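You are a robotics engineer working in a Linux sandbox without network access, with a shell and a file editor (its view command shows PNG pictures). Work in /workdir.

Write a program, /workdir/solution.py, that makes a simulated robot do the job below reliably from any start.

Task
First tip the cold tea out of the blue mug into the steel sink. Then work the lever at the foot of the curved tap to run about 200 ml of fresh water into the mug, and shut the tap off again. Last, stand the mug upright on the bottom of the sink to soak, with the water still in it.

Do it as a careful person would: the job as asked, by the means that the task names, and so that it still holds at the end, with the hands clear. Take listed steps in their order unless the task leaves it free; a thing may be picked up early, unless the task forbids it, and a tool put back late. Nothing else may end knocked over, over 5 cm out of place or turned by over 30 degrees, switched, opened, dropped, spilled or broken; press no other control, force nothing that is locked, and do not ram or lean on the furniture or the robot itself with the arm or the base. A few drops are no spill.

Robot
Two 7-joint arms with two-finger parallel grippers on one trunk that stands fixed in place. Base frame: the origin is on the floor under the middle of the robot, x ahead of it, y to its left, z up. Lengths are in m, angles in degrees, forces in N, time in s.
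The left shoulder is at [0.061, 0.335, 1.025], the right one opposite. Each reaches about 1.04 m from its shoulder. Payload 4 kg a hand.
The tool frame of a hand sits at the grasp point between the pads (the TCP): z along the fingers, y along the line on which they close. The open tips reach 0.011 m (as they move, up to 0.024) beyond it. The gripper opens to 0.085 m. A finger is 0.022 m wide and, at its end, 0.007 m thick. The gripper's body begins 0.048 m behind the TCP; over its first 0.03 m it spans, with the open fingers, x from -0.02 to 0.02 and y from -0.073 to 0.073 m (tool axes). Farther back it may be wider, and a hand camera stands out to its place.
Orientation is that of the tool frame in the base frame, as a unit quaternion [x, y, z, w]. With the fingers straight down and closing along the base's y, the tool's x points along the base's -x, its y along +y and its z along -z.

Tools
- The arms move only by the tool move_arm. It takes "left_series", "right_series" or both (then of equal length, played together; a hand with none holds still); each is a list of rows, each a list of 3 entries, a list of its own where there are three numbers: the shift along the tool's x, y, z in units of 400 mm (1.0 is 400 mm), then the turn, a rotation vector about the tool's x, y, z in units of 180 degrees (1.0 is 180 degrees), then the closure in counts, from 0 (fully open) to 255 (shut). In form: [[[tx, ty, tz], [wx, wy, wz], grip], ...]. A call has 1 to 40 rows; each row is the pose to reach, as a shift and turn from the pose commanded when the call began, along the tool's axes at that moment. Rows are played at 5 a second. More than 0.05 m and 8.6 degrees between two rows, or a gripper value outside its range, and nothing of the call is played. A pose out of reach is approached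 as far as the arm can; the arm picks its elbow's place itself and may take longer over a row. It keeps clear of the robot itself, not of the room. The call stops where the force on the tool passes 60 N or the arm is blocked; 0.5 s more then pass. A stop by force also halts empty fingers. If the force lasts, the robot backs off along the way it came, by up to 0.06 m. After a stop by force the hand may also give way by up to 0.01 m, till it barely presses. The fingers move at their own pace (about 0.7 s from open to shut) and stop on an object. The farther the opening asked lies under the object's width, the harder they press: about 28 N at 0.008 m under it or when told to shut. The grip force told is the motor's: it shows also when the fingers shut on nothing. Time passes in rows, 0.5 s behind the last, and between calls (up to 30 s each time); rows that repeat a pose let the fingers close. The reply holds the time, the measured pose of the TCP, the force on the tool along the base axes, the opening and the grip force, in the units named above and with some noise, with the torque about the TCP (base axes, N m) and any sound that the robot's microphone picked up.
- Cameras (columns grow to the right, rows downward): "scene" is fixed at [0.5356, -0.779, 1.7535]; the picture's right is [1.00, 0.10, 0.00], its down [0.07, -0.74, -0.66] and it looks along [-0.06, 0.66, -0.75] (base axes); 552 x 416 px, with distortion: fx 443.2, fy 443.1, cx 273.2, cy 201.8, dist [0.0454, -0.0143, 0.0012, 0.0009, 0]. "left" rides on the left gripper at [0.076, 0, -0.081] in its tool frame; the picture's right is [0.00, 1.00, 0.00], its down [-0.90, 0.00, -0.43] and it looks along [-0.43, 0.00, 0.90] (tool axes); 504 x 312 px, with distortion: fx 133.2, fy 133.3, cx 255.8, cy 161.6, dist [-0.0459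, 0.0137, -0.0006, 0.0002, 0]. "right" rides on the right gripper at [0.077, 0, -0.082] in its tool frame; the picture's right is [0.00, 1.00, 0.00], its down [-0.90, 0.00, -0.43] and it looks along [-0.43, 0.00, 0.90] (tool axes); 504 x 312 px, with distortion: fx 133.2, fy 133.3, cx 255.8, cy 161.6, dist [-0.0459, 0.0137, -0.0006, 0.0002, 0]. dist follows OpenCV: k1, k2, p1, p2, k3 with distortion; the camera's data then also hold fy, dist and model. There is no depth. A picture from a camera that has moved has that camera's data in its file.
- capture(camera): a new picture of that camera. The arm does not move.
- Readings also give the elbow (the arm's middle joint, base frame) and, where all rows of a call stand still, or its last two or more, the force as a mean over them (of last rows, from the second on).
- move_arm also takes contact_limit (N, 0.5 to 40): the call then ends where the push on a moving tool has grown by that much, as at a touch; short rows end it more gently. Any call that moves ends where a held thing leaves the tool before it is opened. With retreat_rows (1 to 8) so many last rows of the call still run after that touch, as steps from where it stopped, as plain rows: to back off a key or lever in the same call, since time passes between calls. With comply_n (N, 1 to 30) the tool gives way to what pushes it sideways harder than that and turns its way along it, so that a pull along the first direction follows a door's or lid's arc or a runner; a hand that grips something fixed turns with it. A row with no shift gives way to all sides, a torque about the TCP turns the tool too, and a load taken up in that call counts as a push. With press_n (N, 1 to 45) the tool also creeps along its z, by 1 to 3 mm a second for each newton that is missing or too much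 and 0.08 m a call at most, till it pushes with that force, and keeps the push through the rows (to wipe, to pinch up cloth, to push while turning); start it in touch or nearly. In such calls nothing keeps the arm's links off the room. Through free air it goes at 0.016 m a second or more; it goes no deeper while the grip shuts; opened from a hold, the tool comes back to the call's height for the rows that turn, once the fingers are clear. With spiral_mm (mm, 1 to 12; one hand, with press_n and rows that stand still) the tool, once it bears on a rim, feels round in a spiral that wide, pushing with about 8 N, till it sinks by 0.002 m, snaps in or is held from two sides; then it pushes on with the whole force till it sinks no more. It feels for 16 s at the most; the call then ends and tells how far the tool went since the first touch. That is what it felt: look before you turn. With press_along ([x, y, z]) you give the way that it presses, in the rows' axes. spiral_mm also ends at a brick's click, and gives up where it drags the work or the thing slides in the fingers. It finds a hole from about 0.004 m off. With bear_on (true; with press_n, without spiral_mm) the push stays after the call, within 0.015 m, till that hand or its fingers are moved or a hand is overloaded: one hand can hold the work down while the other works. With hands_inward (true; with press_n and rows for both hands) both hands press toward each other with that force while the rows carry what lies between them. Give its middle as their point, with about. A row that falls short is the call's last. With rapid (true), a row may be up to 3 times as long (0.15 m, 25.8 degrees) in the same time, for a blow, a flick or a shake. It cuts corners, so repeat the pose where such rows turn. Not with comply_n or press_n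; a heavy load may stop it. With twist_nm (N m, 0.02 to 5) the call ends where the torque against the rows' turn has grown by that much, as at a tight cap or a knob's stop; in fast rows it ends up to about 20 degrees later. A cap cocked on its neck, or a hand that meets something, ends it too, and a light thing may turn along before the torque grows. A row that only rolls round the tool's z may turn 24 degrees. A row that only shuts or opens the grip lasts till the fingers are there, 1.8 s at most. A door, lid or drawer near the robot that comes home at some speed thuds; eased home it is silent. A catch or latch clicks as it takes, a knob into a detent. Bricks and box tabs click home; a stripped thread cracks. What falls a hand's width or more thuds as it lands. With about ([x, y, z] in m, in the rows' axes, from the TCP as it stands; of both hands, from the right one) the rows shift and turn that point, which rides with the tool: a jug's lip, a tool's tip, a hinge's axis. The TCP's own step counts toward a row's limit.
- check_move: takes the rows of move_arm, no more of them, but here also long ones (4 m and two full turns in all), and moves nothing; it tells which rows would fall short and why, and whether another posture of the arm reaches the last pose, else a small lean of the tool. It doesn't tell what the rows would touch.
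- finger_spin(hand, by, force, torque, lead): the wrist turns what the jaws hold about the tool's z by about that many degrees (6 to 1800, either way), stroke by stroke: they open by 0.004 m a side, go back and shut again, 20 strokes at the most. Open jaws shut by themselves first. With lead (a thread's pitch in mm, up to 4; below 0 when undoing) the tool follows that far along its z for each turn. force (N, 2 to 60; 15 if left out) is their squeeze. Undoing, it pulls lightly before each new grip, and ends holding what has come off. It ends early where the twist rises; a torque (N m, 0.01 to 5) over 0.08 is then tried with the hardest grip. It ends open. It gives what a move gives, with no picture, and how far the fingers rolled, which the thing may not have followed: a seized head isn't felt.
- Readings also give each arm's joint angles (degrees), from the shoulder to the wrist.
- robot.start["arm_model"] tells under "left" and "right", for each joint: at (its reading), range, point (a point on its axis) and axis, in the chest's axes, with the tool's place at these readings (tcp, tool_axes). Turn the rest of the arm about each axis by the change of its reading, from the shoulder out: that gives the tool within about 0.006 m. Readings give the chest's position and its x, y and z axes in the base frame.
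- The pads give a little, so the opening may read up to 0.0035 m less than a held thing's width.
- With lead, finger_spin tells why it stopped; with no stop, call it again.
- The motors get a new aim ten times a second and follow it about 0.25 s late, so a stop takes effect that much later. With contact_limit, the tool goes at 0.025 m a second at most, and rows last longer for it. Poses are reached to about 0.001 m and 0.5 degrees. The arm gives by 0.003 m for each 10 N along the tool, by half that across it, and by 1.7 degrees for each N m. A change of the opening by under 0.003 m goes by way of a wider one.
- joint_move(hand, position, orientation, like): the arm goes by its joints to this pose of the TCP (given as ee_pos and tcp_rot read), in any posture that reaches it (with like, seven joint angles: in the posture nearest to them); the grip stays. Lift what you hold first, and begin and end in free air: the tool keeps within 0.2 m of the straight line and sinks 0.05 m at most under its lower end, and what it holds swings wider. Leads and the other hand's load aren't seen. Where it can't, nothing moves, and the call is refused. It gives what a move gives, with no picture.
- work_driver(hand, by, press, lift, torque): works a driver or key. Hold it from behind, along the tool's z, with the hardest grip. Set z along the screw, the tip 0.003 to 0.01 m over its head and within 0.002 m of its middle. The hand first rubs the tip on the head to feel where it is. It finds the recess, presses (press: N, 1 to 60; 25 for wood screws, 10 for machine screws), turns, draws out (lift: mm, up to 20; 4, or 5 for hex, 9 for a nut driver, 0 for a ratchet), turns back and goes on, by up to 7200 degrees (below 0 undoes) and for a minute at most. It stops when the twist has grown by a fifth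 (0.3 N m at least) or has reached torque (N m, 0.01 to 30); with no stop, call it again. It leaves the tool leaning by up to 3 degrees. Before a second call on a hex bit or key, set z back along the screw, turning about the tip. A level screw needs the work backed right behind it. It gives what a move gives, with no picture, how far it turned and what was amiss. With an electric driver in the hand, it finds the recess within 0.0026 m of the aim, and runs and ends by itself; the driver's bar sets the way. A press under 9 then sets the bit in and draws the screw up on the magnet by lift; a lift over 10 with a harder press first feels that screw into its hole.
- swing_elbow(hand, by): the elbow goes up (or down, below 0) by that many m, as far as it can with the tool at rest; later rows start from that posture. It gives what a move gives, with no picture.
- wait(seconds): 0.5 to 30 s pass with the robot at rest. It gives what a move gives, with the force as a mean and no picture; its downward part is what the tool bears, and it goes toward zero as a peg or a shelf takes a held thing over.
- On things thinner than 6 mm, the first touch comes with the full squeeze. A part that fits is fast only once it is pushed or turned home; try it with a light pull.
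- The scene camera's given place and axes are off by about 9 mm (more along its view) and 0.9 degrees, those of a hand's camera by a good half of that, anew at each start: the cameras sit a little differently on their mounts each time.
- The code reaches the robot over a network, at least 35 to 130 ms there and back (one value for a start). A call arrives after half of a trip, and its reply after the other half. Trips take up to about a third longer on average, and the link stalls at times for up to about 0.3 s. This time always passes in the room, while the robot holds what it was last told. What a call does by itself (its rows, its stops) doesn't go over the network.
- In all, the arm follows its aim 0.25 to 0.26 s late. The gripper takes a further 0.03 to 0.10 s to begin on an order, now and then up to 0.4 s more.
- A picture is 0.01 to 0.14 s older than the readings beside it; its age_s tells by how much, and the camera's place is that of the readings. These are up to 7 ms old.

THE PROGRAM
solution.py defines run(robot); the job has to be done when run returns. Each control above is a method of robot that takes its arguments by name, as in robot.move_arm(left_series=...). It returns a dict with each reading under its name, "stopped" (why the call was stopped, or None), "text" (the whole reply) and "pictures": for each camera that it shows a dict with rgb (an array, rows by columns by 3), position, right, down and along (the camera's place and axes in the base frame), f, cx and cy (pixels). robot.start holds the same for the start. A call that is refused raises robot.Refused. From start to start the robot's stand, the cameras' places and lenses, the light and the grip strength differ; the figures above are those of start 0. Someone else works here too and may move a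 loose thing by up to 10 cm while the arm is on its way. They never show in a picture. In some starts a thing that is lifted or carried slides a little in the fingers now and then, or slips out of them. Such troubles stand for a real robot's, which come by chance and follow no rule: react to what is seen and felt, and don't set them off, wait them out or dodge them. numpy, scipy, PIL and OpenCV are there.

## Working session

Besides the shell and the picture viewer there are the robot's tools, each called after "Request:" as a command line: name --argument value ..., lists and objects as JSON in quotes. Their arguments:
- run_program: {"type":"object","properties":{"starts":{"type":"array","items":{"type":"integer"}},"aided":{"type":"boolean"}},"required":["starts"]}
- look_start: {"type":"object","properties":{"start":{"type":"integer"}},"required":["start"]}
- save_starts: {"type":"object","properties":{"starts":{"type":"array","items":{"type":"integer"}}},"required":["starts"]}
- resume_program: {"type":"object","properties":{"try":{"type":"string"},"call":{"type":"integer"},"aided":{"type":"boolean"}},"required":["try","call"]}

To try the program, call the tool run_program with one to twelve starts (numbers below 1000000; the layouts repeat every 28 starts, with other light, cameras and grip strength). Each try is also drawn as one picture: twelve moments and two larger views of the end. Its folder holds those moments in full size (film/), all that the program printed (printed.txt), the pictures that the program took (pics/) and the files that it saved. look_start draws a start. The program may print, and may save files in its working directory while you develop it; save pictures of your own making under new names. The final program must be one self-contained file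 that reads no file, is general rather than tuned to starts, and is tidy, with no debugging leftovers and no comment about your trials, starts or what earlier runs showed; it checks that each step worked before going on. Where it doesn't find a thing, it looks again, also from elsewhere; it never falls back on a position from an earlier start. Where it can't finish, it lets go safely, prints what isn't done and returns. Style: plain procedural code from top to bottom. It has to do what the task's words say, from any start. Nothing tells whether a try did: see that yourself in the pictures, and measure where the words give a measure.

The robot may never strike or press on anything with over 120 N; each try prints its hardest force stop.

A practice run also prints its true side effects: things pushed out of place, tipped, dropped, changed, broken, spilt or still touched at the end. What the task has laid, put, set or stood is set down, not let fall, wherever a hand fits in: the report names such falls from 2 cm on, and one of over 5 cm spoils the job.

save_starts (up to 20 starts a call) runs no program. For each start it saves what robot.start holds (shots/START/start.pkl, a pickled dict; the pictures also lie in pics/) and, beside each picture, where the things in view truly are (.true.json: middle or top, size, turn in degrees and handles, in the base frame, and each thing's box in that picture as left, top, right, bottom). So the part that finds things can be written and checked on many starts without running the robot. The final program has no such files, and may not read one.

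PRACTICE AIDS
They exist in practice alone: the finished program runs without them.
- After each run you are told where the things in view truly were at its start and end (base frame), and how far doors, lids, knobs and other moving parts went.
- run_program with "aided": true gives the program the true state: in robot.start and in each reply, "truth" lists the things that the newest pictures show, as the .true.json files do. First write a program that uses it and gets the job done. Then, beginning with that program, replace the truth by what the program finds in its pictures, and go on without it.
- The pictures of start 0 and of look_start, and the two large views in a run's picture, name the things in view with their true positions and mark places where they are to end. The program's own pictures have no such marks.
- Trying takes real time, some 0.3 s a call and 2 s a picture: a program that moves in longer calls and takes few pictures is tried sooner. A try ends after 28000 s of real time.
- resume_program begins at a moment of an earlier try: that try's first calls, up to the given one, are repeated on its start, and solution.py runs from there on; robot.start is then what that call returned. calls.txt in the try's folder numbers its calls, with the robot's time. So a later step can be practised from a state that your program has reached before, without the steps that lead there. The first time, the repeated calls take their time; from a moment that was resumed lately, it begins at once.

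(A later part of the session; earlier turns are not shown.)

```bash
cd /workdir; ls; ls dev; wc -l dev/main.py; sed -n 1,340p dev/main.py
```

```text
dev
pics
runs
shots
solution.py
start0
cache.py
cam.py
data.py
debug.py
force1.py
force2.py
force3.py
harness.py
head.py
kin.py
main.py
main_v2.py
mounts.pkl
outlet.py
pads.py
percept.py
shape.py
shape2.py
sheet.py
t10.py
t11.py
t12.py
t13.py
t14.py
t15.py
vis.py
663 dev/main.py
"""Tip the tea into the sink, run 200 ml of water into the mug, and stand the mug in the sink.

The left hand holds the mug and weighs it; the right hand works the tap's lever.
Things are found by fitting their outlines to the edges in the hand cameras' pictures.
Lengths are in m, angles in degrees, forces in N.
"""
import cv2
import numpy as np
from scipy.ndimage import map_coordinates
from scipy.optimize import least_squares
from scipy.spatial.transform import Rotation

UP = np.array([0.0, 0.0, 1.0])

# The inner face of an open finger's pad, in the tool's frame.
PAD = np.array([[0.011, 0.0425, -0.024], [0.011, 0.0425, 0.011],
                [-0.011, 0.0425, 0.011], [-0.011, 0.0425, -0.024]])

# Where each hand stands to survey the room ahead: position, heading and the arm's posture.
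LOOKOUTS = {"left": ([0.47, 0.08, 1.22], 0, [20, -10, 0, 110, 20, 40, -40]),
            "right": ([0.45, -0.42, 1.24], 25, [0, -10, 0, 110, 0, 40, 0])}
# With the wrist bent this way the left elbow stays high while the hand rolls over to pour.
POURING_POSTURE = [15, 25, 5, 85, 120, -55, -95]
LEVER_POSTURE = [25, 10, -10, 90, 45, 50, -60]

# The sink unit's shape in its own frame: origin in the middle of the flange, x to the tap, y to the bowl.
# Its outlines are rounded rectangles: middle, half sides, squareness, and the channel that rises outward.
OUTLINES = [([0.0, 0.0, 0.0], [0.2442, 0.4025, 0.0], 4.0, "brown"),
            ([-0.0128, 0.1903, -0.0026], [0.1936, 0.1698, 0.0], 3.5, "white")]
BOARD_TOP, BOWL_BOTTOM = 0.016, -0.152
POUR_SPOT = np.array([-0.005, 0.173, 0.077])
SOAK_SPOT = np.array([0.060, 0.182, BOWL_BOTTOM])
LEVER_PIVOT = np.array([0.133, 0.0, 0.048])
LEVER_END = np.array([0.035, 0.007, 0.132])
ARCH_FOOT = np.array([0.186, 0.005, 0.193])
ARCH_RADIUS, PIPE_RADIUS = 0.097, 0.009
STREAM_REACH, FILL_DROP = 0.212, 0.122

# The mug's shape; points of the handle are given outward and upward from the middle of the rim.
MUG_RADIUS, MUG_FOOT, MUG_HEIGHT = 0.038, 0.033, 0.095
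MUG_HANDLE = np.array([[0.055, -0.013], [0.068, -0.022], [0.072, -0.040], [0.064, -0.058]])
GRIP_DEPTH, GRIP_PITCH, STEEP_PITCH, LIFT = 0.026, 36, 54, 0.075

WATER_ML, ML_PER_NEWTON = 200, 102
AFTERFLOW_S = 1.7
OPEN, NARROW, SHUT = 0, 100, 255

readings = {}
commanded = {}
closure = {"left": OPEN, "right": OPEN}
mounts = {"left": np.zeros(6), "right": np.zeros(6)}


# Geometry

def unit(azimuth):
    a = np.radians(azimuth)
    return np.stack([np.cos(a), np.sin(a), 0 * a], -1)


def azimuth_of(vector):
    return np.degrees(np.arctan2(vector[..., 1], vector[..., 0]))


def grid(*ranges):
    return np.stack(np.meshgrid(*ranges, indexing="ij"), -1).reshape(-1, len(ranges))


def aim(heading, pitch, roll=0.0):
    """The tool pointing along heading and down by pitch; at roll 0 its camera is on top."""
    return Rotation.from_euler("ZYZ", [heading, 90 + pitch, 180 + roll], degrees=True)


def on_sink(sink, points):
    """Points of the sink's frame in the base frame; sink is x, y, z and yaw."""
    return np.asarray(points) @ Rotation.from_euler("z", sink[3], degrees=True).as_matrix().T + sink[:3]


def sink_pose(sink, point, heading, pitch, roll=0.0):
    return on_sink(sink, point), aim(heading + sink[3], pitch, roll)


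def in_bowl(sink, point):
    return (point - sink[:3]) @ unit(sink[3] + 90) > 0.06


def cramped(sink, point):
    """Whether the bowl's near wall leaves no room for the usual grip on a mug at this point."""
    return in_bowl(sink, point) and (point - sink[:3]) @ unit(sink[3]) < 0.02


def backed(target, distance):
    """The pose that lies so far behind the target along the fingers."""
    return target[0] - distance * target[1].apply(UP), target[1]


def raised(target, height):
    return target[0] + height * UP, target[1]


def grasp_pose(rim, heading, pitch=GRIP_PITCH):
    return rim - GRIP_DEPTH * UP - 0.003 * unit(heading), aim(heading, pitch)


def chain(corners, pieces=1):
    """A line as pairs of close points, each of which marks a place on an edge and its direction."""
    a, b = corners[..., :-1, None, :], corners[..., 1:, None, :]
    t = (np.arange(pieces)[:, None] + 0.5) / pieces
    pairs = np.stack([a + t * (b - a), a + (t + 0.01) * (b - a)], -2)
    return pairs.reshape(corners.shape[:-2] + (-1, 2, 3))


# Moving and feeling

def check(condition, trouble):
    if not condition:
        raise RuntimeError(trouble)


def pose(hand):
    return np.array(readings[hand + "_ee_pos"]), Rotation.from_quat(readings[hand + "_tcp_rot"])


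def note(reply, hand, goal):
    """Keep the readings and the pose from which the hand's next rows will count."""
    readings.update(reply)
    reached = not reply["stopped"] and np.linalg.norm(pose(hand)[0] - goal[0]) < 0.008
    commanded[hand] = goal if reached else pose(hand)
    return reached


def move(robot, hand, way, step=0.04, turn=7.5, **options):
    """Go through the poses in straight lines; returns whether the hand got to the last one."""
    position, rotation = commanded[hand]
    path = []
    for goal, facing in way:
        swing = (rotation.inv() * facing).as_rotvec()
        count = int(max(np.linalg.norm(goal - position) / step, np.degrees(np.linalg.norm(swing)) / turn)) + 1
        path += [(position + t * (goal - position), rotation * Rotation.from_rotvec(t * swing))
                 for t in np.arange(1, count + 1) / count]
        position, rotation = goal, facing
    for first in range(0, len(path), 40):
        position, rotation = commanded[hand]
        part = path[first:first + 40]
        rows = [[(rotation.inv().apply(p - position) / 0.4).tolist(),
                 ((rotation.inv() * r).as_rotvec() / np.pi).tolist(), closure[hand]] for p, r in part]
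        if not note(robot.move_arm(**{hand + "_series": rows}, **options), hand, part[-1]):
            return False
    return True


def travel(robot, hand, way, **options):
    check(move(robot, hand, way, **options), readings["stopped"] or "the %s hand fell short" % hand)


def jump(robot, hand, target, posture):
    reply = robot.joint_move(hand=hand, position=target[0].tolist(),
                             orientation=target[1].as_quat().tolist(), like=posture)
    check(note(reply, hand, target), reply["stopped"] or "the %s hand fell short" % hand)


def go_to_lookout(robot, hand, shift=(0, 0, 0)):
    position, heading, posture = LOOKOUTS[hand]
    jump(robot, hand, (np.add(position, shift), aim(heading, 45)), posture)


def grip(robot, hand, counts, rows=3, **options):
    closure[hand] = counts
    still = [[[0, 0, 0], [0, 0, 0], counts]] * rows
    note(robot.move_arm(**{hand + "_series": still}, **options), hand, commanded[hand])


def holds_mug():
    return closure["left"] == SHUT and abs(readings["left_opening"] - 2 * MUG_RADIUS) < 0.007


def weigh(robot, seconds):
    """What the left hand bears, as so many ml of water."""
    readings.update(robot.wait(seconds=seconds))
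    check(holds_mug(), "the mug is no longer in the hand")
    return -readings["left_mean force"][2] * ML_PER_NEWTON


# Seeing

def prepare(pic, hand):
    """Add the hand's pose and the colour channels in which edges are sought."""
    r, g, b = np.moveaxis(cv2.GaussianBlur(pic["rgb"].astype("float32"), (0, 0), 0.7), 2, 0)
    total = r + g + b + 60
    tcp, rotation = pose(hand)
    return dict(pic, hand=hand, tcp=tcp, rotation=rotation, light=np.maximum(np.maximum(r, g), b),
                white=np.log(np.minimum(np.minimum(r, g), b) + 25), blue=3 * (b - r) / total,
                brown=np.clip(4 * (r - b) / total, 0, 1),
                glaze=np.clip(6 * np.minimum(b - r, 2 * (b + r - 2 * g)) / total, 0, 1))


def mounted(pic, mount):
    """The picture with its camera shifted along its own axes and turned about the grasp point."""
    axes = np.array([pic["right"], pic["down"], pic["along"]])
    turn = Rotation.from_rotvec(mount[3:] @ axes)
    eye = pic["tcp"] + turn.apply(pic["position"] + mount[:3] @ axes - pic["tcp"])
    return dict(pic, axes=turn.apply(axes), eye=eye)


def look(robot, hand):
    grip(robot, hand, closure[hand], rows=1)
    return mounted(prepare(robot.capture(camera=hand)["pictures"][hand], hand), mounts[hand])


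def project(pic, points):
    q = (points - pic["eye"]) @ pic["axes"].T
    depth = np.maximum(q[..., 2], 0.01)
    x, y = np.clip(q[..., 0] / depth, -3, 3), np.clip(q[..., 1] / depth, -3, 3)
    k1, k2, p1, p2, k3 = pic["dist"]
    r2 = x * x + y * y
    gain = 1 + r2 * (k1 + r2 * (k2 + r2 * k3))
    u = pic["f"] * (x * gain + 2 * p1 * x * y + p2 * (r2 + 2 * x * x)) + pic["cx"]
    v = pic["fy"] * (y * gain + p1 * (r2 + 2 * y * y) + 2 * p2 * x * y) + pic["cy"]
    return np.stack([u, v], -1)


def sample(image, uv):
    return map_coordinates(image, [uv[..., 1], uv[..., 0]], order=1, cval=np.nan)


def flatten(pic, edges):
    """The edges' pixels and their normals, which point to the left of their direction."""
    uv = project(pic, edges)
    along = uv[..., 1, :] - uv[..., 0, :]
    normal = np.stack([along[..., 1], -along[..., 0]], -1)
    return uv[..., 0, :], normal / np.maximum(np.linalg.norm(normal, axis=-1, keepdims=True), 1e-9)


def contrast(pic, channel, edges, gap):
    """The mean rise of a channel across the edges, from gap pixels before to gap pixels behind."""
    uv, normal = flatten(pic, edges)
    rise = sample(pic[channel], uv + gap * normal) - sample(pic[channel], uv - gap * normal)
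    return np.nan_to_num(rise).clip(-0.5, 0.5).mean(-1)


def seek(pic, channel, edges, reach):
    """For each edge, the steepest rise of a channel within reach pixels along its normal."""
    uv, normal = flatten(pic, edges)
    steps = np.arange(-reach - 1, reach + 1.01, 0.5)
    profile = sample(pic[channel], uv[:, None] + steps[:, None] * normal[:, None])
    rise = np.nan_to_num(profile[:, 2:] - profile[:, :-2])
    best = np.argmax(rise[:, 1:-1], 1) + 1
    a, b, c = (rise[np.arange(len(uv)), best + k] for k in (-1, 0, 1))
    found = (b >= a) & (b >= c) & (b > 0.04) & np.isfinite(profile).all(1)
    shift = steps[best + 1] + 0.25 * (a - c) / np.minimum(a - 2 * b + c, -1e-9) * found
    return uv + shift[:, None] * normal, normal, found


def fit(model, guess, reaches, stiffness=0.001):
    """Lay model(values), a list of (picture, channel, edges), on the pictures' edges.

    Returns the values and the share of the edges that found a match.
    """
    values = np.array(guess, float)
    for reach in reaches:
        seen = [seek(*part, reach) for part in model(values)]

        def misfit(v):
            gaps = [((project(pic, edges[:, 0]) - uv) * normal).sum(1)[found]
                    for (pic, _, edges), (uv, normal, found) in zip(model(v), seen)]
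            return np.r_[np.tanh(np.concatenate(gaps) / (0.6 * reach)), (v - guess) * stiffness]

        result = least_squares(misfit, values, x_scale="jac", max_nfev=20)
        values = result.x
    return values, np.sum(np.abs(result.fun[:-len(values)]) < 0.7) / sum(len(s[2]) for s in seen)


def calibrate(hand, pics):
    """Find how far a camera sits off its given place from where it sees the open fingers' pads."""
    pic = mounted(pics[-1], np.zeros(6))
    pic["still"] = np.log(np.mean([p["light"] for p in pics], 0) + 10)
    pads = np.concatenate([chain(PAD * [1, -1, 1], 14), chain(PAD[::-1], 14)])
    edges = pads @ pic["rotation"].as_matrix().T + pic["tcp"]
    across = np.arange(-0.018, 0.0181, 0.0015)
    shifts = grid(across, across, np.arange(-0.024, 0.0241, 0.003))
    scores = contrast(pic, "still", edges - (shifts @ pic["axes"])[:, None, None], 1.5)
    shift, match = fit(lambda v: [(pic, "still", edges - v @ pic["axes"])], shifts[scores.argmax()], (3, 2, 2))
    if match > 0.6:
        mounts[hand][:3] = shift
    return match > 0.6


def sink_edges(count):
    """The steel flange's edge against the wooden stand and the bowl's bright lip, each with its channel."""
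    rays = unit(np.linspace(360, 0, count + 1))
    return [(channel, chain(middle + rays * sides / np.linalg.norm(rays, power, axis=1, keepdims=True)))
            for middle, sides, power, channel in OUTLINES]


def search_sink(pics):
    """The poses at which the sink's outlines stand out best, one for each of the three best yaws."""
    pics = [mounted(pic, mounts[pic["hand"]]) for pic in pics]
    places = grid(np.arange(0.55, 1.05, 0.015), np.arange(-0.3, 0.25, 0.015), np.arange(0.82, 0.95, 0.02))
    guesses = []
    for yaw in range(-12, 13, 3):
        scores = sum(contrast(pic, channel, on_sink([0, 0, 0, yaw], edges) + places[:, None, None], 3)
                     for pic in pics for channel, edges in sink_edges(30))
        guesses.append((scores.max(), [*places[scores.argmax()], yaw]))
    return [guess for _, guess in sorted(guesses)[-3:]]


def fit_sink(pics, guesses):
    """Fit the sink to all pictures, and with it each camera's small turn on its mount."""
    outlines = sink_edges(100)
    turns = {"left": slice(4, 7), "right": slice(7, 10)}

    def model(v):
        turned = [mounted(pic, np.r_[mounts[pic["hand"]][:3], v[turns[pic["hand"]]]]) for pic in pics]
        return [(pic, channel, on_sink(v, edges)) for pic in turned for channel, edges in outlines]

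    fits = [fit(model, np.r_[guess, np.zeros(6)], (5, 3, 3, 2, 2), np.repeat([0.001, 80], [4, 6]))
            for guess in guesses]
    values, match = max(fits, key=lambda result: result[1])
    for hand in mounts:
        mounts[hand][3:] = values[turns[hand]]
    return values[:4], match


def find_stream(pics, sink):
    """The point in the stream's way at which the mug is filled, from the swivel of the arched spout."""
    swivels = np.arange(105, 146, 0.5)
    bend = np.radians(np.linspace(20, 165, 25))[:, None]
    arches = on_sink(sink, ARCH_FOOT + ARCH_RADIUS * ((1 - np.cos(bend)) * unit(swivels)[:, None] + np.sin(bend) * UP))
    scores = 0
    for pic in pics:
        side = np.cross(np.gradient(arches, axis=1), arches - pic["eye"])
        side *= PIPE_RADIUS / np.linalg.norm(side, axis=-1, keepdims=True)
        edges = np.concatenate([chain((arches + side)[:, ::-1]), chain(arches - side)], 1)
        scores = scores + contrast(pic, "white", edges, 2) / len(pics)
    if scores.max() < 0.1:
        return None
    return ARCH_FOOT + STREAM_REACH * unit(swivels[scores.argmax()]) - FILL_DROP * UP


def wall_edges(pic, rims):
```

```bash
cd /workdir; sed -n 340,700p dev/main.py; cat dev/debug.py
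```

```text
def wall_edges(pic, rims):
    """The outline of the blue wall of upright mugs that have their rims' middles at these points."""
    rims = rims[:, None]
    sight = pic["eye"] - rims
    half = np.degrees(np.arccos(np.minimum(MUG_RADIUS / np.linalg.norm(sight[..., :2], axis=-1), 1)))
    arc = unit(azimuth_of(sight) + half * np.linspace(-1, 1, 7))
    top, foot = rims + MUG_RADIUS * arc, rims + MUG_FOOT * arc - MUG_HEIGHT * UP
    return np.concatenate([chain(top[:, ::-1]), chain(np.stack([top[:, 0], foot[:, 0]], 1), 3),
                           chain(foot), chain(np.stack([foot[:, -1], top[:, -1]], 1), 3)], 1)


def ring(rims, radius, count, tilt=Rotation.identity()):
    return chain(rims[..., None, :] + radius * tilt.apply(unit(np.linspace(0, 360, count + 1))))


def search_mug(pic, places):
    """Of these places for its rim, the one at which an upright blue mug shows best, or None."""
    gap = 0.008 * pic["f"] / np.linalg.norm(places - pic["eye"], axis=1)[:, None, None]
    wall = wall_edges(pic, places)
    scores = (2 * contrast(pic, "glaze", wall, gap) + contrast(pic, "blue", wall, gap)
              + contrast(pic, "white", ring(places, MUG_RADIUS, 12), gap))
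    return places[scores.argmax()] if scores.max() > 0.7 else None


def fit_rim(pic, places, tilt=Rotation.identity()):
    """The middle of the mug's white rim, sought around these places from close by, or None."""
    radius = MUG_RADIUS + 0.6 * np.linalg.norm(places.mean(0) - pic["eye"]) / pic["f"]

    def model(rims):
        return [(pic, "white", ring(rims, radius, 48, tilt)), (pic, "blue", ring(rims, radius + 0.001, 48, tilt))]

    guess = places[np.argmax(sum(contrast(*part, 2) for part in model(places)))]
    rim, match = fit(model, guess, (4, 3, 2))
    return rim if match > 0.4 and np.linalg.norm(rim - guess) < 0.02 else None


def around(point, span, height, step):
    across = np.arange(-span, span + 1e-6, step)
    return point + grid(across, across, np.arange(-height, height + 1e-6, step))


def handle_azimuth(pics, rim):
    """The side on which the handle shows as blue beside the mug's body, or hides behind it."""
    sides = np.arange(-180, 180, 5)
    handles = rim + unit(sides)[:, None] * MUG_HANDLE[:, :1] + UP * MUG_HANDLE[:, 1:]
    circle = ring(rim, MUG_RADIUS + 0.003, 24)[:, 0]
    scores = 0
    for pic in pics:
        body = np.zeros_like(pic["glaze"])
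        outline = project(pic, np.r_[circle, circle - MUG_HEIGHT * UP])
        cv2.fillConvexPoly(body, cv2.convexHull(outline.round().astype("int32")), 1)
        evidence = (cv2.dilate(pic["glaze"], np.ones((3, 3))) - 0.15) * (1 - body)
        scores = scores + np.nan_to_num(sample(evidence, project(pic, handles))).sum(1)
    return sides[np.argmax(scores + np.roll(scores, 1) + np.roll(scores, -1))]


def inspect_mug(robot):
    """Look into the held mug; returns its rim's middle in the tool's frame and whether tea shows in it."""
    pic = look(robot, "left")
    check(holds_mug(), "the mug is no longer in the hand")
    tilt = pic["rotation"] * aim(0, GRIP_PITCH).inv()
    rim = fit_rim(pic, pic["tcp"] + tilt.apply(around(0.02 * UP, 0.016, 0.016, 0.002)), tilt)
    check(rim is not None, "the mug's rim is not to be seen in the hand")
    check((rim - pic["tcp"]) @ tilt.apply(UP) > 0.006, "the mug has slid too far down in the fingers")
    disc = around(np.zeros(3), 0.03, 0, 0.001)
    opening = rim + tilt.apply(disc[np.linalg.norm(disc, axis=1) < 0.03])
    tea = np.mean(sample(pic["brown"], project(pic, opening)) > 0.65) > 0.01
    return pic["rotation"].inv().apply(rim - pic["tcp"]), tea


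# The steps

def survey(robot):
    """Find the sink's pose, and the stream's place in the sink's frame."""
    seen = {hand: [prepare(robot.start["pictures"][hand], hand)] for hand in LOOKOUTS}
    for shift in ([0, 0, 0], [-0.04, 0.08, 0.05], [-0.04, -0.08, 0.05]):
        for hand in ("right", "left"):
            go_to_lookout(robot, hand, shift)
            seen[hand].append(look(robot, hand))
        if not all([calibrate(hand, seen[hand]) for hand in seen]):
            continue
        views = [pics[-1] for pics in seen.values()]
        sink, match = fit_sink(views, search_sink(views))
        if match < 0.48:
            continue
        hover(robot, sink)
        views.append(look(robot, "left"))
        sink, match = fit_sink(views, [sink])
        stream = find_stream([mounted(pic, mounts[pic["hand"]]) for pic in views], sink)
        if match > 0.48 and stream is not None:
            return sink, stream
    raise RuntimeError("no sink with a spout over its bowl is to be seen")


def hover(robot, sink):
    jump(robot, "left", sink_pose(sink, [-0.167, 0.076, 0.287], -62, 40), POURING_POSTURE)


def find_mug(robot, sink):
    """Look over the drainer, then into the bowl; returns the mug's rim and its handle's side."""
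    drainer = grid(np.arange(-0.25, 0.25, 0.006), np.arange(-0.42, 0.04, 0.006), [BOARD_TOP + MUG_HEIGHT])
    bowl = grid(np.arange(-0.14, 0.14, 0.006), np.arange(0.08, 0.31, 0.006), [BOWL_BOTTOM + MUG_HEIGHT])
    for point, heading, pitch, places in (([-0.15, 0.0, 0.23], -65, 40, drainer),
                                          ([-0.12, 0.10, 0.22], -75, 34, drainer),
                                          ([-0.20, 0.18, 0.16], -15, 30, bowl),
                                          ([-0.10, 0.19, 0.08], -12, 28, bowl)):
        travel(robot, "left", [sink_pose(sink, point, heading, pitch)])
        pic = look(robot, "left")
        rim = search_mug(pic, on_sink(sink, places))
        if rim is not None:
            return rim, handle_azimuth([pic, look(robot, "right")], rim)
    raise RuntimeError("no upright blue mug is to be seen")


def grasp_mug(robot, sink):
    """Grip the mug's body from the side away from its handle; returns the hand's pose on it and its pitch."""
    rim, handle = find_mug(robot, sink)
    usual = sink[3] + (-12 if in_bowl(sink, rim) else -65)
    turn = (handle - usual + 180) % 360 - 180
    heading = usual + np.clip(turn - np.clip(turn, -40, 40), -25, 35)
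    pitch = STEEP_PITCH if cramped(sink, rim) else GRIP_PITCH
    travel(robot, "left", [backed(grasp_pose(rim, heading, pitch), 0.09)], contact_limit=6)
    for span, distances in ((0.021, [0.06]), (0.003, [0.05, 0])):
        rim = fit_rim(look(robot, "left"), around(rim, span, span, 0.003))
        check(rim is not None, "the mug is no longer where it was seen")
        travel(robot, "left", [backed(grasp_pose(rim, heading, pitch), d) for d in distances], contact_limit=4)
    grip(robot, "left", SHUT)
    check(holds_mug(), "the fingers did not close on the mug's body")
    return grasp_pose(rim, heading, pitch), pitch


def carry_to_bowl(robot, sink, spot):
    """Lift the mug and bring it over the bowl, on the near side of the lever."""
    travel(robot, "left", [raised(spot, LIFT)], step=0.015)
    inspect_mug(robot)
    way = [] if in_bowl(sink, spot[0]) else [sink_pose(sink, [-0.10, -0.05, 0.165], -65, GRIP_PITCH),
                                             sink_pose(sink, [-0.087, 0.075, 0.16], -65, GRIP_PITCH),
                                             sink_pose(sink, [-0.046, 0.134, 0.09], -50, 28)]
    travel(robot, "left", way + [sink_pose(sink, POUR_SPOT, -5, 26)], step=0.025, turn=5)


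def tip_out(robot, sink):
    """Roll the mug over above the bowl until no tea shows in it."""
    for _ in range(3):
        inspect_mug(robot)
        for roll, turn in ((-45, 6), (-105, 3), (-150, 6)):
            travel(robot, "left", [sink_pose(sink, POUR_SPOT, -5, 22, roll)], turn=turn)
        weigh(robot, 3)
        travel(robot, "left", [sink_pose(sink, POUR_SPOT, -5, 22)])
        _, tea = inspect_mug(robot)
        if not tea:
            return
    raise RuntimeError("there is still tea in the mug")


def lever_pose(sink, home, angle):
    """The hand's pose on the lever when that is opened by the angle."""
    pivot = on_sink(sink, LEVER_PIVOT)
    swing = Rotation.from_rotvec(np.radians(angle) * unit(sink[3] - 90))
    return pivot + swing.apply(home[0] - pivot), swing * home[1]


def take_lever(robot, sink):
    """Grip the lever's end by its sides; returns the hand's pose on the shut lever."""
    point, facing = sink_pose(sink, LEVER_END, 0, 40)
    target = point, facing * Rotation.from_euler("x", -5, degrees=True)
    jump(robot, "right", backed(target, 0.27), LEVER_POSTURE)
    closure["right"] = NARROW
    travel(robot, "right", [backed(target, 0.06)])
    travel(robot, "right", [target], contact_limit=5)
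    grip(robot, "right", SHUT, rows=5, comply_n=3)
    commanded["right"] = pose("right")
    check(0.012 < readings["right_opening"] < 0.03, "the lever is not between the fingers")
    return pose("right")


def shut_tap(robot, sink, home):
    """Bring the lever back until its stop is felt, and keep it lightly pressed there."""
    shutting = home[1].apply([1, 0, 0])
    move(robot, "right", [lever_pose(sink, home, 0)], step=0.008)
    for force in (8, 12):
        move(robot, "right", [lever_pose(sink, home, -5)], step=0.001, contact_limit=force)
        position, facing = pose("right")
        if (position - home[0]) @ shutting > -0.001:
            move(robot, "right", [(position + 0.001 * shutting, facing)])
            return
    raise RuntimeError("the tap's lever does not go back to its stop")


def run_water(robot, sink, home, angle, before, wanted):
    """Open the lever until the mug's rising weight says that the wanted amount will be in, and shut it."""
    try:
        travel(robot, "right", [lever_pose(sink, home, angle)], step=0.008)
        opened = readings["time_s"]
        times, gains, to_go = [], [], np.inf
        while to_go > 0.5:
            seconds = 2 if to_go > 3.7 else max(to_go - 0.6, 0.5)
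            gains.append(weigh(robot, seconds) - before)
            elapsed = readings["time_s"] - opened
            times.append(elapsed - seconds / 2)
            flow = max(np.dot(times, gains) / np.dot(times, times), 0.1)
            if len(times) > 1:
                to_go = wanted / flow - elapsed - AFTERFLOW_S
            if elapsed > 10 and flow < 2.5:
                break
    finally:
        shut_tap(robot, sink, home)


def leave_lever(robot):
    if closure["right"] != OPEN:
        grip(robot, "right", NARROW)
        travel(robot, "right", [backed(commanded["right"], 0.06)], step=0.015)
        travel(robot, "right", [backed(commanded["right"], 0.21)])
        closure["right"] = OPEN
        go_to_lookout(robot, "right")


def fill(robot, sink, stream):
    """Hold the mug in the stream's way, leaning back to keep the camera dry; returns the ml run into it."""
    home = take_lever(robot, sink)
    point, facing = sink_pose(sink, stream, -15, 22)
    rim, _ = inspect_mug(robot)
    travel(robot, "left", [(point - facing.apply(rim), facing)], step=0.025)
    dry = weigh(robot, 30)
    water = 0
    for extra in range(3):
        angle = 4 + 2 * extra if water < WATER_ML / 2 else 3.5
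        run_water(robot, sink, home, angle, dry + water, WATER_ML - water)
        water = weigh(robot, 15) - dry
        if water > 0.91 * WATER_ML:
            break
    leave_lever(robot)
    later = weigh(robot, 10) - dry
    check(later - water < 25, "the water is still running")
    water = (water + later) / 2
    check(0.87 * WATER_ML < water < 1.14 * WATER_ML, "the mug holds about %.0f ml" % water)
    return water


def put_down(robot, spot):
    """Lower the mug until it is borne, then let go and draw the fingers back."""
    travel(robot, "left", [raised(spot, LIFT)], step=0.02, turn=4)
    arrived = move(robot, "left", [raised(spot, -0.02)], step=0.003, contact_limit=4)
    check(holds_mug(), "the mug is no longer in the hand")
    check(not arrived, "the mug met nothing to stand on")
    release(robot)


def release(robot):
    grip(robot, "left", OPEN)
    travel(robot, "left", [backed(commanded["left"], 0.09)], step=0.015)


def withdraw(robot, sink):
    """Bring the empty left hand up, clear of the sink and what stands on it."""
    if in_bowl(sink, commanded["left"][0]):
        travel(robot, "left", [sink_pose(sink, [-0.08, 0.19, 0.08], -12, 28),
                               sink_pose(sink, [-0.14, 0.19, 0.20], -25, 24)])
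    else:
        travel(robot, "left", [sink_pose(sink, [-0.15, 0.0, 0.23], -65, 40)], step=0.025)


def let_go(robot, sink, spot):
    """After a trouble: take the right hand back, stand the mug on the spot and take the left hand back."""
    try:
        leave_lever(robot)
    finally:
        if holds_mug():
            put_down(robot, spot)
        else:
            release(robot)
        withdraw(robot, sink)


def run(robot):
    troubles = (RuntimeError, robot.Refused)
    steps = ["tipping out the tea", "running the water into the mug", "standing the mug in the sink"]
    readings.update(robot.start)
    commanded.update(left=pose("left"), right=pose("right"))
    try:
        sink, stream = survey(robot)
    except troubles as trouble:
        print("Not done: %s, because %s." % (", ".join(steps), trouble))
        return
    soak_rim = on_sink(sink, SOAK_SPOT + MUG_HEIGHT * UP)
    soak_spot = grasp_pose(soak_rim, sink[3] - 12)

    done = 0
    for attempt in range(6):
        spot = None
        try:
            if attempt:
                hover(robot, sink)
            spot, pitch = grasp_mug(robot, sink)
            if pitch == STEEP_PITCH:
                travel(robot, "left", [raised(spot, LIFT)], step=0.015)
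                let_go(robot, sink, grasp_pose(soak_rim, sink[3] - 12, pitch))
                continue
            carry_to_bowl(robot, sink, spot)
            spot = soak_spot
            tip_out(robot, sink)
            done = 1
            water = fill(robot, sink, stream)
            done = 2
            put_down(robot, spot)
            check(fit_rim(look(robot, "left"), around(soak_rim, 0.021, 0.009, 0.003)) is not None,
                  "the mug is not to be seen upright on the sink's bottom")
            done = 3
            withdraw(robot, sink)
        except troubles as trouble:
            print("Trouble: %s." % trouble)
            try:
                let_go(robot, sink, spot)
            except troubles as worse:
                print("Stopping: %s." % worse)
                break
        if done == 3:
            break

    if done == 3:
        print("Done: the tap is shut and the mug stands in the sink with about %.0f ml of water." % water)
    else:
        print("Not done: %s." % ", ".join(steps[done:]))


# ---- debug tail
import functools, pickle
_LOG = open("log.txt", "w")
def _fmt(x):
    if isinstance(x, dict): return "pic"
    if isinstance(x, Rotation): return "rot" + str(x.as_euler("ZYZ", degrees=True).round(1) - [0, 90, 180])
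    if isinstance(x, (list, tuple)): return "(" + ", ".join(_fmt(y) for y in x) + ")"
    if isinstance(x, (np.ndarray, float, np.floating)): return np.array2string(np.asarray(x), precision=4, suppress_small=True, max_line_width=200)
    return str(x)
def _log(*a): print("%6.1f" % readings.get("time_s", 0), *a, file=_LOG, flush=True)
def _wrap(name):
    f = globals()[name]
    def g(*a, **k):
        r = f(*a, **k); _log(name, "->", _fmt(r)); return r
    globals()[name] = g
for _n in "fit find_stream search_mug handle_azimuth inspect_mug grasp_mug take_lever fill weigh".split(): _wrap(_n)
_PICS = []
_look = look
def look(robot, hand):
    p = _look(robot, hand)
    _PICS.append(dict({k: v for k, v in p.items() if k not in ("light", "white", "blue", "brown", "glaze")}, time=readings["time_s"]))
    return p
class _Spy:
    def __init__(s, r): s.r = r; s.start = r.start; s.Refused = r.Refused; s.n = 0
    def __getattr__(s, n):
        def g(**k):
            r = getattr(s.r, n)(**k); s.n += 1
            h = k.get("hand") or ("right" if "right_series" in k else "left")
            if n == "capture":
                t = [(x["name"], x.get("centre"), x.get("yaw"), x.get("tilt")) for x in r.get("truth", []) if x["name"] == "mug"]
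                _log("#%d" % s.n, "capture", k["camera"], t, [{a: b for a, b in x.items() if a in ("value", "angle", "opened", "at")} for x in r.get("truth", []) if "lever" in x["name"]])
            elif n != "wait":
                _log("#%d" % s.n, n, h, r[h + "_ee_pos"], "F", r[h + "_force"], "M", r[h + "_moment"], r[h + "_opening"], [round(j) for j in r[h + "_joint angles"]], r["stopped"] or "", [l for l in r["text"].split("\n") if "sound" in l or "heard" in l] or "")
            return r
        return g
_run = run
def run(robot):
    try: _run(_Spy(robot))
    finally: pickle.dump(_PICS, open("pics.pkl", "wb"))
```

```bash
cd /workdir; cat dev/main.py dev/debug.py > solution.py; python -c "import ast;ast.parse(open('solution.py').read())"; awk 'length>120' dev/main.py | wc -l
```

```text
0
```

Request:
run_program --starts '[400,401,402,403,404,405,406,407,408,409,410,411]'

```text
start 400: the simulator could not run this start; take another

start 401: the simulator could not run this start; take another

start 402: the simulator could not run this start; take another

start 403: the simulator could not run this start; take another

start 404: the simulator could not run this start; take another

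start 405: the simulator could not run this start; take another

start 406: the simulator could not run this start; take another

start 407: the simulator could not run this start; take another

start 408: the simulator could not run this start; take another

start 409: the simulator could not run this start; take another

start 410: the simulator could not run this start; take another

start 411: the simulator could not run this start; take another
```

```bash
cd /workdir; ls -lt runs | head -8; df -h /workdir /tmp | cat; du -sh runs; free -m
```

```text
total 312
drwxr-xr-x 4 agent agent 4096 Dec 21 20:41 017_start400
drwxr-xr-x 4 agent agent 4096 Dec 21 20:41 017_start407
drwxr-xr-x 4 agent agent 4096 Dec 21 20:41 017_start403
drwxr-xr-x 4 agent agent 4096 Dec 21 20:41 017_start405
drwxr-xr-x 4 agent agent 4096 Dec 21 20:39 017_start404
drwxr-xr-x 4 agent agent 4096 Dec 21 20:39 017_start410
drwxr-xr-x 4 agent agent 4096 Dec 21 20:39 017_start402
Filesystem      Size  Used Avail Use% Mounted on
/dev/vda        252G  2.9G   79G   4% /
/dev/vda        252G  2.9G   79G   4% /
997M	runs
               total        used        free      shared  buff/cache   available
Mem:            3991         331        3715          13         137        3660
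Swap:              0           0           0
```

Request:
run_program --starts '[500]'

```text
start 500: the program ran to its end; ended at 222 s after 71 calls; force stops 0; side effects: none; picture: runs/018_start500/film.png
truly, at the start (base frame, m): mug middle [0.67, -0.218, 0.946], turned -90.0 degrees; sink bowl top [0.755, 0.17, 0.731], turned -90.0 degrees; sponge middle [0.585, -0.6, 0.896]; plastic cup middle [0.532, 0.474, 0.901], turned -89.0 degrees; printed tea towel middle [0.562, -0.088, 0.901]; used plastic cup middle [0.585, -0.785, 0.944], turned -90.0 degrees; used plastic cup middle [0.65, -0.705, 0.944], turned -90.0 degrees; plastic cup middle [0.633, 0.474, 0.901], turned -42.0 degrees
truly, at the end (base frame, m): mug middle [0.838, 0.147, 0.778], turned -37.0 degrees; sink bowl top [0.755, 0.17, 0.731], turned -90.0 degrees; printed tea towel middle [0.562, -0.088, 0.901]; tap spout middle [0.916, 0.048, 1.117], turned to 0.0 degrees (shut 0.0, open 85.0); tap lever middle [0.867, -0.021, 0.95], turned to 0.0 degrees (shut 0.0, open 28.0); plastic cup middle [0.633, 0.474, 0.901], turned -42.0 degrees; beer bottle middle [0.708, -0.343, 1.011], turned -65.0 degrees; plastic cup middle [0.753, 0.476, 0.901], turned 5.0 degrees; bottle stopper middle [0.638, -0.335, 0.911], turned -94.0 degrees; sponge middle [0.585, -0.6, 0.896]; soap bottle cap middle [0.853, -0.327, 1.143], turned -67.0 degrees; plastic cup middle [0.852, 0.479, 0.901], turned 52.0 degrees; spray trigger middle [0.845, -0.207, 1.127], turned to -0.0 degrees (shut 0.0, open 22.0); chopping board middle [0.681, -0.233, 0.891], turned -95.0 degrees; microfibre cloth middle [0.876, -0.161, 0.905]
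truly, parts that move: tap spout turns from 0 (shut) to 85 (open) degrees: 0 at the start, 0 to 0 on the way, 0 at the end; tap lever turns from 0 (shut) to 28 (open) degrees: 0 at the start, 0 to 3.4 on the way, 0 at the end; spray trigger turns from 0 (shut) to 22 (open) degrees: -0 at the start, -0 to -0 on the way, -0 at the end
Done: the tap is shut and the mug stands in the sink with about 206 ml of water.
```

```bash
cd /workdir; for d in runs/017_*; do echo "== $d: $(ls $d | tr '\n' ' ') film=$(ls $d/film 2>/dev/null | wc -l) pics=$(ls $d/pics 2>/dev/null| wc -l)"; [ -f $d/printed.txt ] && cat $d/printed.txt; [ -f $d/log.txt ] && tail -n 2 $d/log.txt | cut -c1-200; done; ls -la --time-style=full-iso runs/017_start400 runs/017_start401
```

```text
== runs/017_start400: log.txt pics printed.txt solution.py  film=0 pics=12
  37.2 #10 move_arm left [0.6169, -0.0268, 1.111] F [0.3, 0.0, 0.1] M [-0.03, -0.01, -0.04] 0.0853 [22, 25, 8, 83, 125, -48, -103]  
  39.0 #11 move_arm left [0.6168, -0.0266, 1.1112] F [-0.3, -0.3, -0.4] M [0.04, -0.02, 0.01] 0.0853 [22, 25, 8, 83, 125, -49, -102]  
== runs/017_start401: log.txt pics printed.txt solution.py  film=0 pics=24
  66.8 fit -> ([0.7587 0.0983 0.9811], 0.75)
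  66.8 inspect_mug -> ([ 0.0191 -0.0002 -0.0108], True)
== runs/017_start402: log.txt pics printed.txt solution.py  film=0 pics=24
  66.9 fit -> ([0.8118 0.1483 0.9898], 0.8854)
  66.9 inspect_mug -> ([ 0.027   0.0002 -0.0119], True)
== runs/017_start403: log.txt pics printed.txt solution.py  film=0 pics=16
  40.3 #14 capture right [] []
  40.3 handle_azimuth -> -90
== runs/017_start404: log.txt pics printed.txt solution.py  film=0 pics=24
  66.4 fit -> ([0.7575 0.0986 0.9786], 0.7083)
  66.4 inspect_mug -> ([ 0.0178 -0.0002 -0.0093], True)
== runs/017_start405: log.txt pics printed.txt solution.py  film=0 pics=16
  41.4 handle_azimuth -> -90
  41.4 #15 move_arm left [0.6856, -0.1329, 1.0206] F [0.7, 0.6, -0.6] M [-0.03, 0.0, -0.04] 0.085 [26, 42, 3, 72, 116, -37, -96]  
== runs/017_start406: log.txt pics printed.txt solution.py  film=0 pics=24
  68.4 #30 move_arm left [0.7595, 0.1484, 0.9591] F [0.2, 0.4, -3.3] M [0.07, 0.09, -0.01] 0.0772 [14, 42, -9, 107, -29, -40, -83]  
  73.0 #31 move_arm left [0.7605, 0.1493, 0.9593] F [0.6, -0.4, -3.7] M [0.0, 0.14, -0.03] 0.0772 [4, 44, -25, 106, -33, -45, -115]  
== runs/017_start407: log.txt pics printed.txt solution.py  film=0 pics=16
  40.5 #14 capture right [] []
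  40.5 handle_azimuth -> -90
== runs/017_start408: log.txt pics printed.txt solution.py  film=0 pics=32
Trouble: stopped in row 5 (left hand): the held thing left the tool; the commanded pose is now the measured one.
  98.1 inspect_mug -> ([ 0.0239  0.0001 -0.0114], True)
  98.1 #47 move_arm left [0.8094, 0.1489, 0.9573] F [-0.7, -0.1, -5.2] M [0.08, 0.06, 0.02] 0.0771 [30, 46, 18, 98, -16, -28, -48]  
== runs/017_start409: log.txt pics printed.txt solution.py  film=0 pics=24
  66.1 #29 move_arm left [0.76, 0.1488, 0.9615] F [0.8, 0.6, -4.5] M [0.09, 0.06, -0.01] 0.0769 [30, 41, 13, 107, -20, -35, -42]  
  69.7 #30 move_arm left [0.7599, 0.1485, 0.961] F [0.4, 0.5, -3.4] M [0.04, 0.09, 0.01] 0.0769 [14, 42, -10, 107, -29, -41, -83]  
== runs/017_start410: log.txt pics printed.txt solution.py  film=0 pics=24
  66.8 fit -> ([0.7603 0.0963 0.9868], 0.7604)
  66.8 inspect_mug -> ([ 0.024   0.0006 -0.011 ], True)
== runs/017_start411: log.txt pics printed.txt solution.py  film=0 pics=32
Trouble: stopped in row 6 (left hand): the held thing left the tool; the commanded pose is now the measured one.
  96.3 inspect_mug -> ([ 0.0153  0.0001 -0.0061], True)
  96.3 #47 move_arm left [0.8104, 0.1478, 0.958] F [-0.1, -0.3, -5.8] M [0.14, 0.15, 0.01] 0.0773 [31, 46, 19, 98, -14, -28, -50]  
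runs/017_start400:
total 52
drwxr-xr-x  4 agent agent  4096 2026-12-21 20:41:20.093145291 +0000 .
drwxr-xr-x 81 agent agent  4096 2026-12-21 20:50:03.221176388 +0000 ..
drwxr-xr-x  2 agent agent  4096 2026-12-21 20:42:16.790523866 +0000 .link
-rw-r--r--  1 agent agent  1710 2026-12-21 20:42:16.785643761 +0000 log.txt
drwxr-xr-x  2 agent agent  4096 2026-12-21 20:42:14.615529312 +0000 pics
-rw-r--r--  1 agent agent     0 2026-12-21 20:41:19.515986261 +0000 printed.txt
-rw-r--r--  1 agent agent 30988 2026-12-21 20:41:18.203945835 +0000 solution.py

runs/017_start401:
total 52
drwxr-xr-x  4 agent agent  4096 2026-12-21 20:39:45.061139642 +0000 .
drwxr-xr-x 81 agent agent  4096 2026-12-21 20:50:03.221176388 +0000 ..
drwxr-xr-x  2 agent agent  4096 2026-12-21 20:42:11.475738334 +0000 .link
-rw-r--r--  1 agent agent  3815 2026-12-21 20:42:11.469148345 +0000 log.txt
drwxr-xr-x  2 agent agent  4096 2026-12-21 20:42:11.099804304 +0000 pics
-rw-r--r--  1 agent agent     0 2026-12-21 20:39:44.149353621 +0000 printed.txt
-rw-r--r--  1 agent agent 30988 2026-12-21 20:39:43.435542731 +0000 solution.py
```

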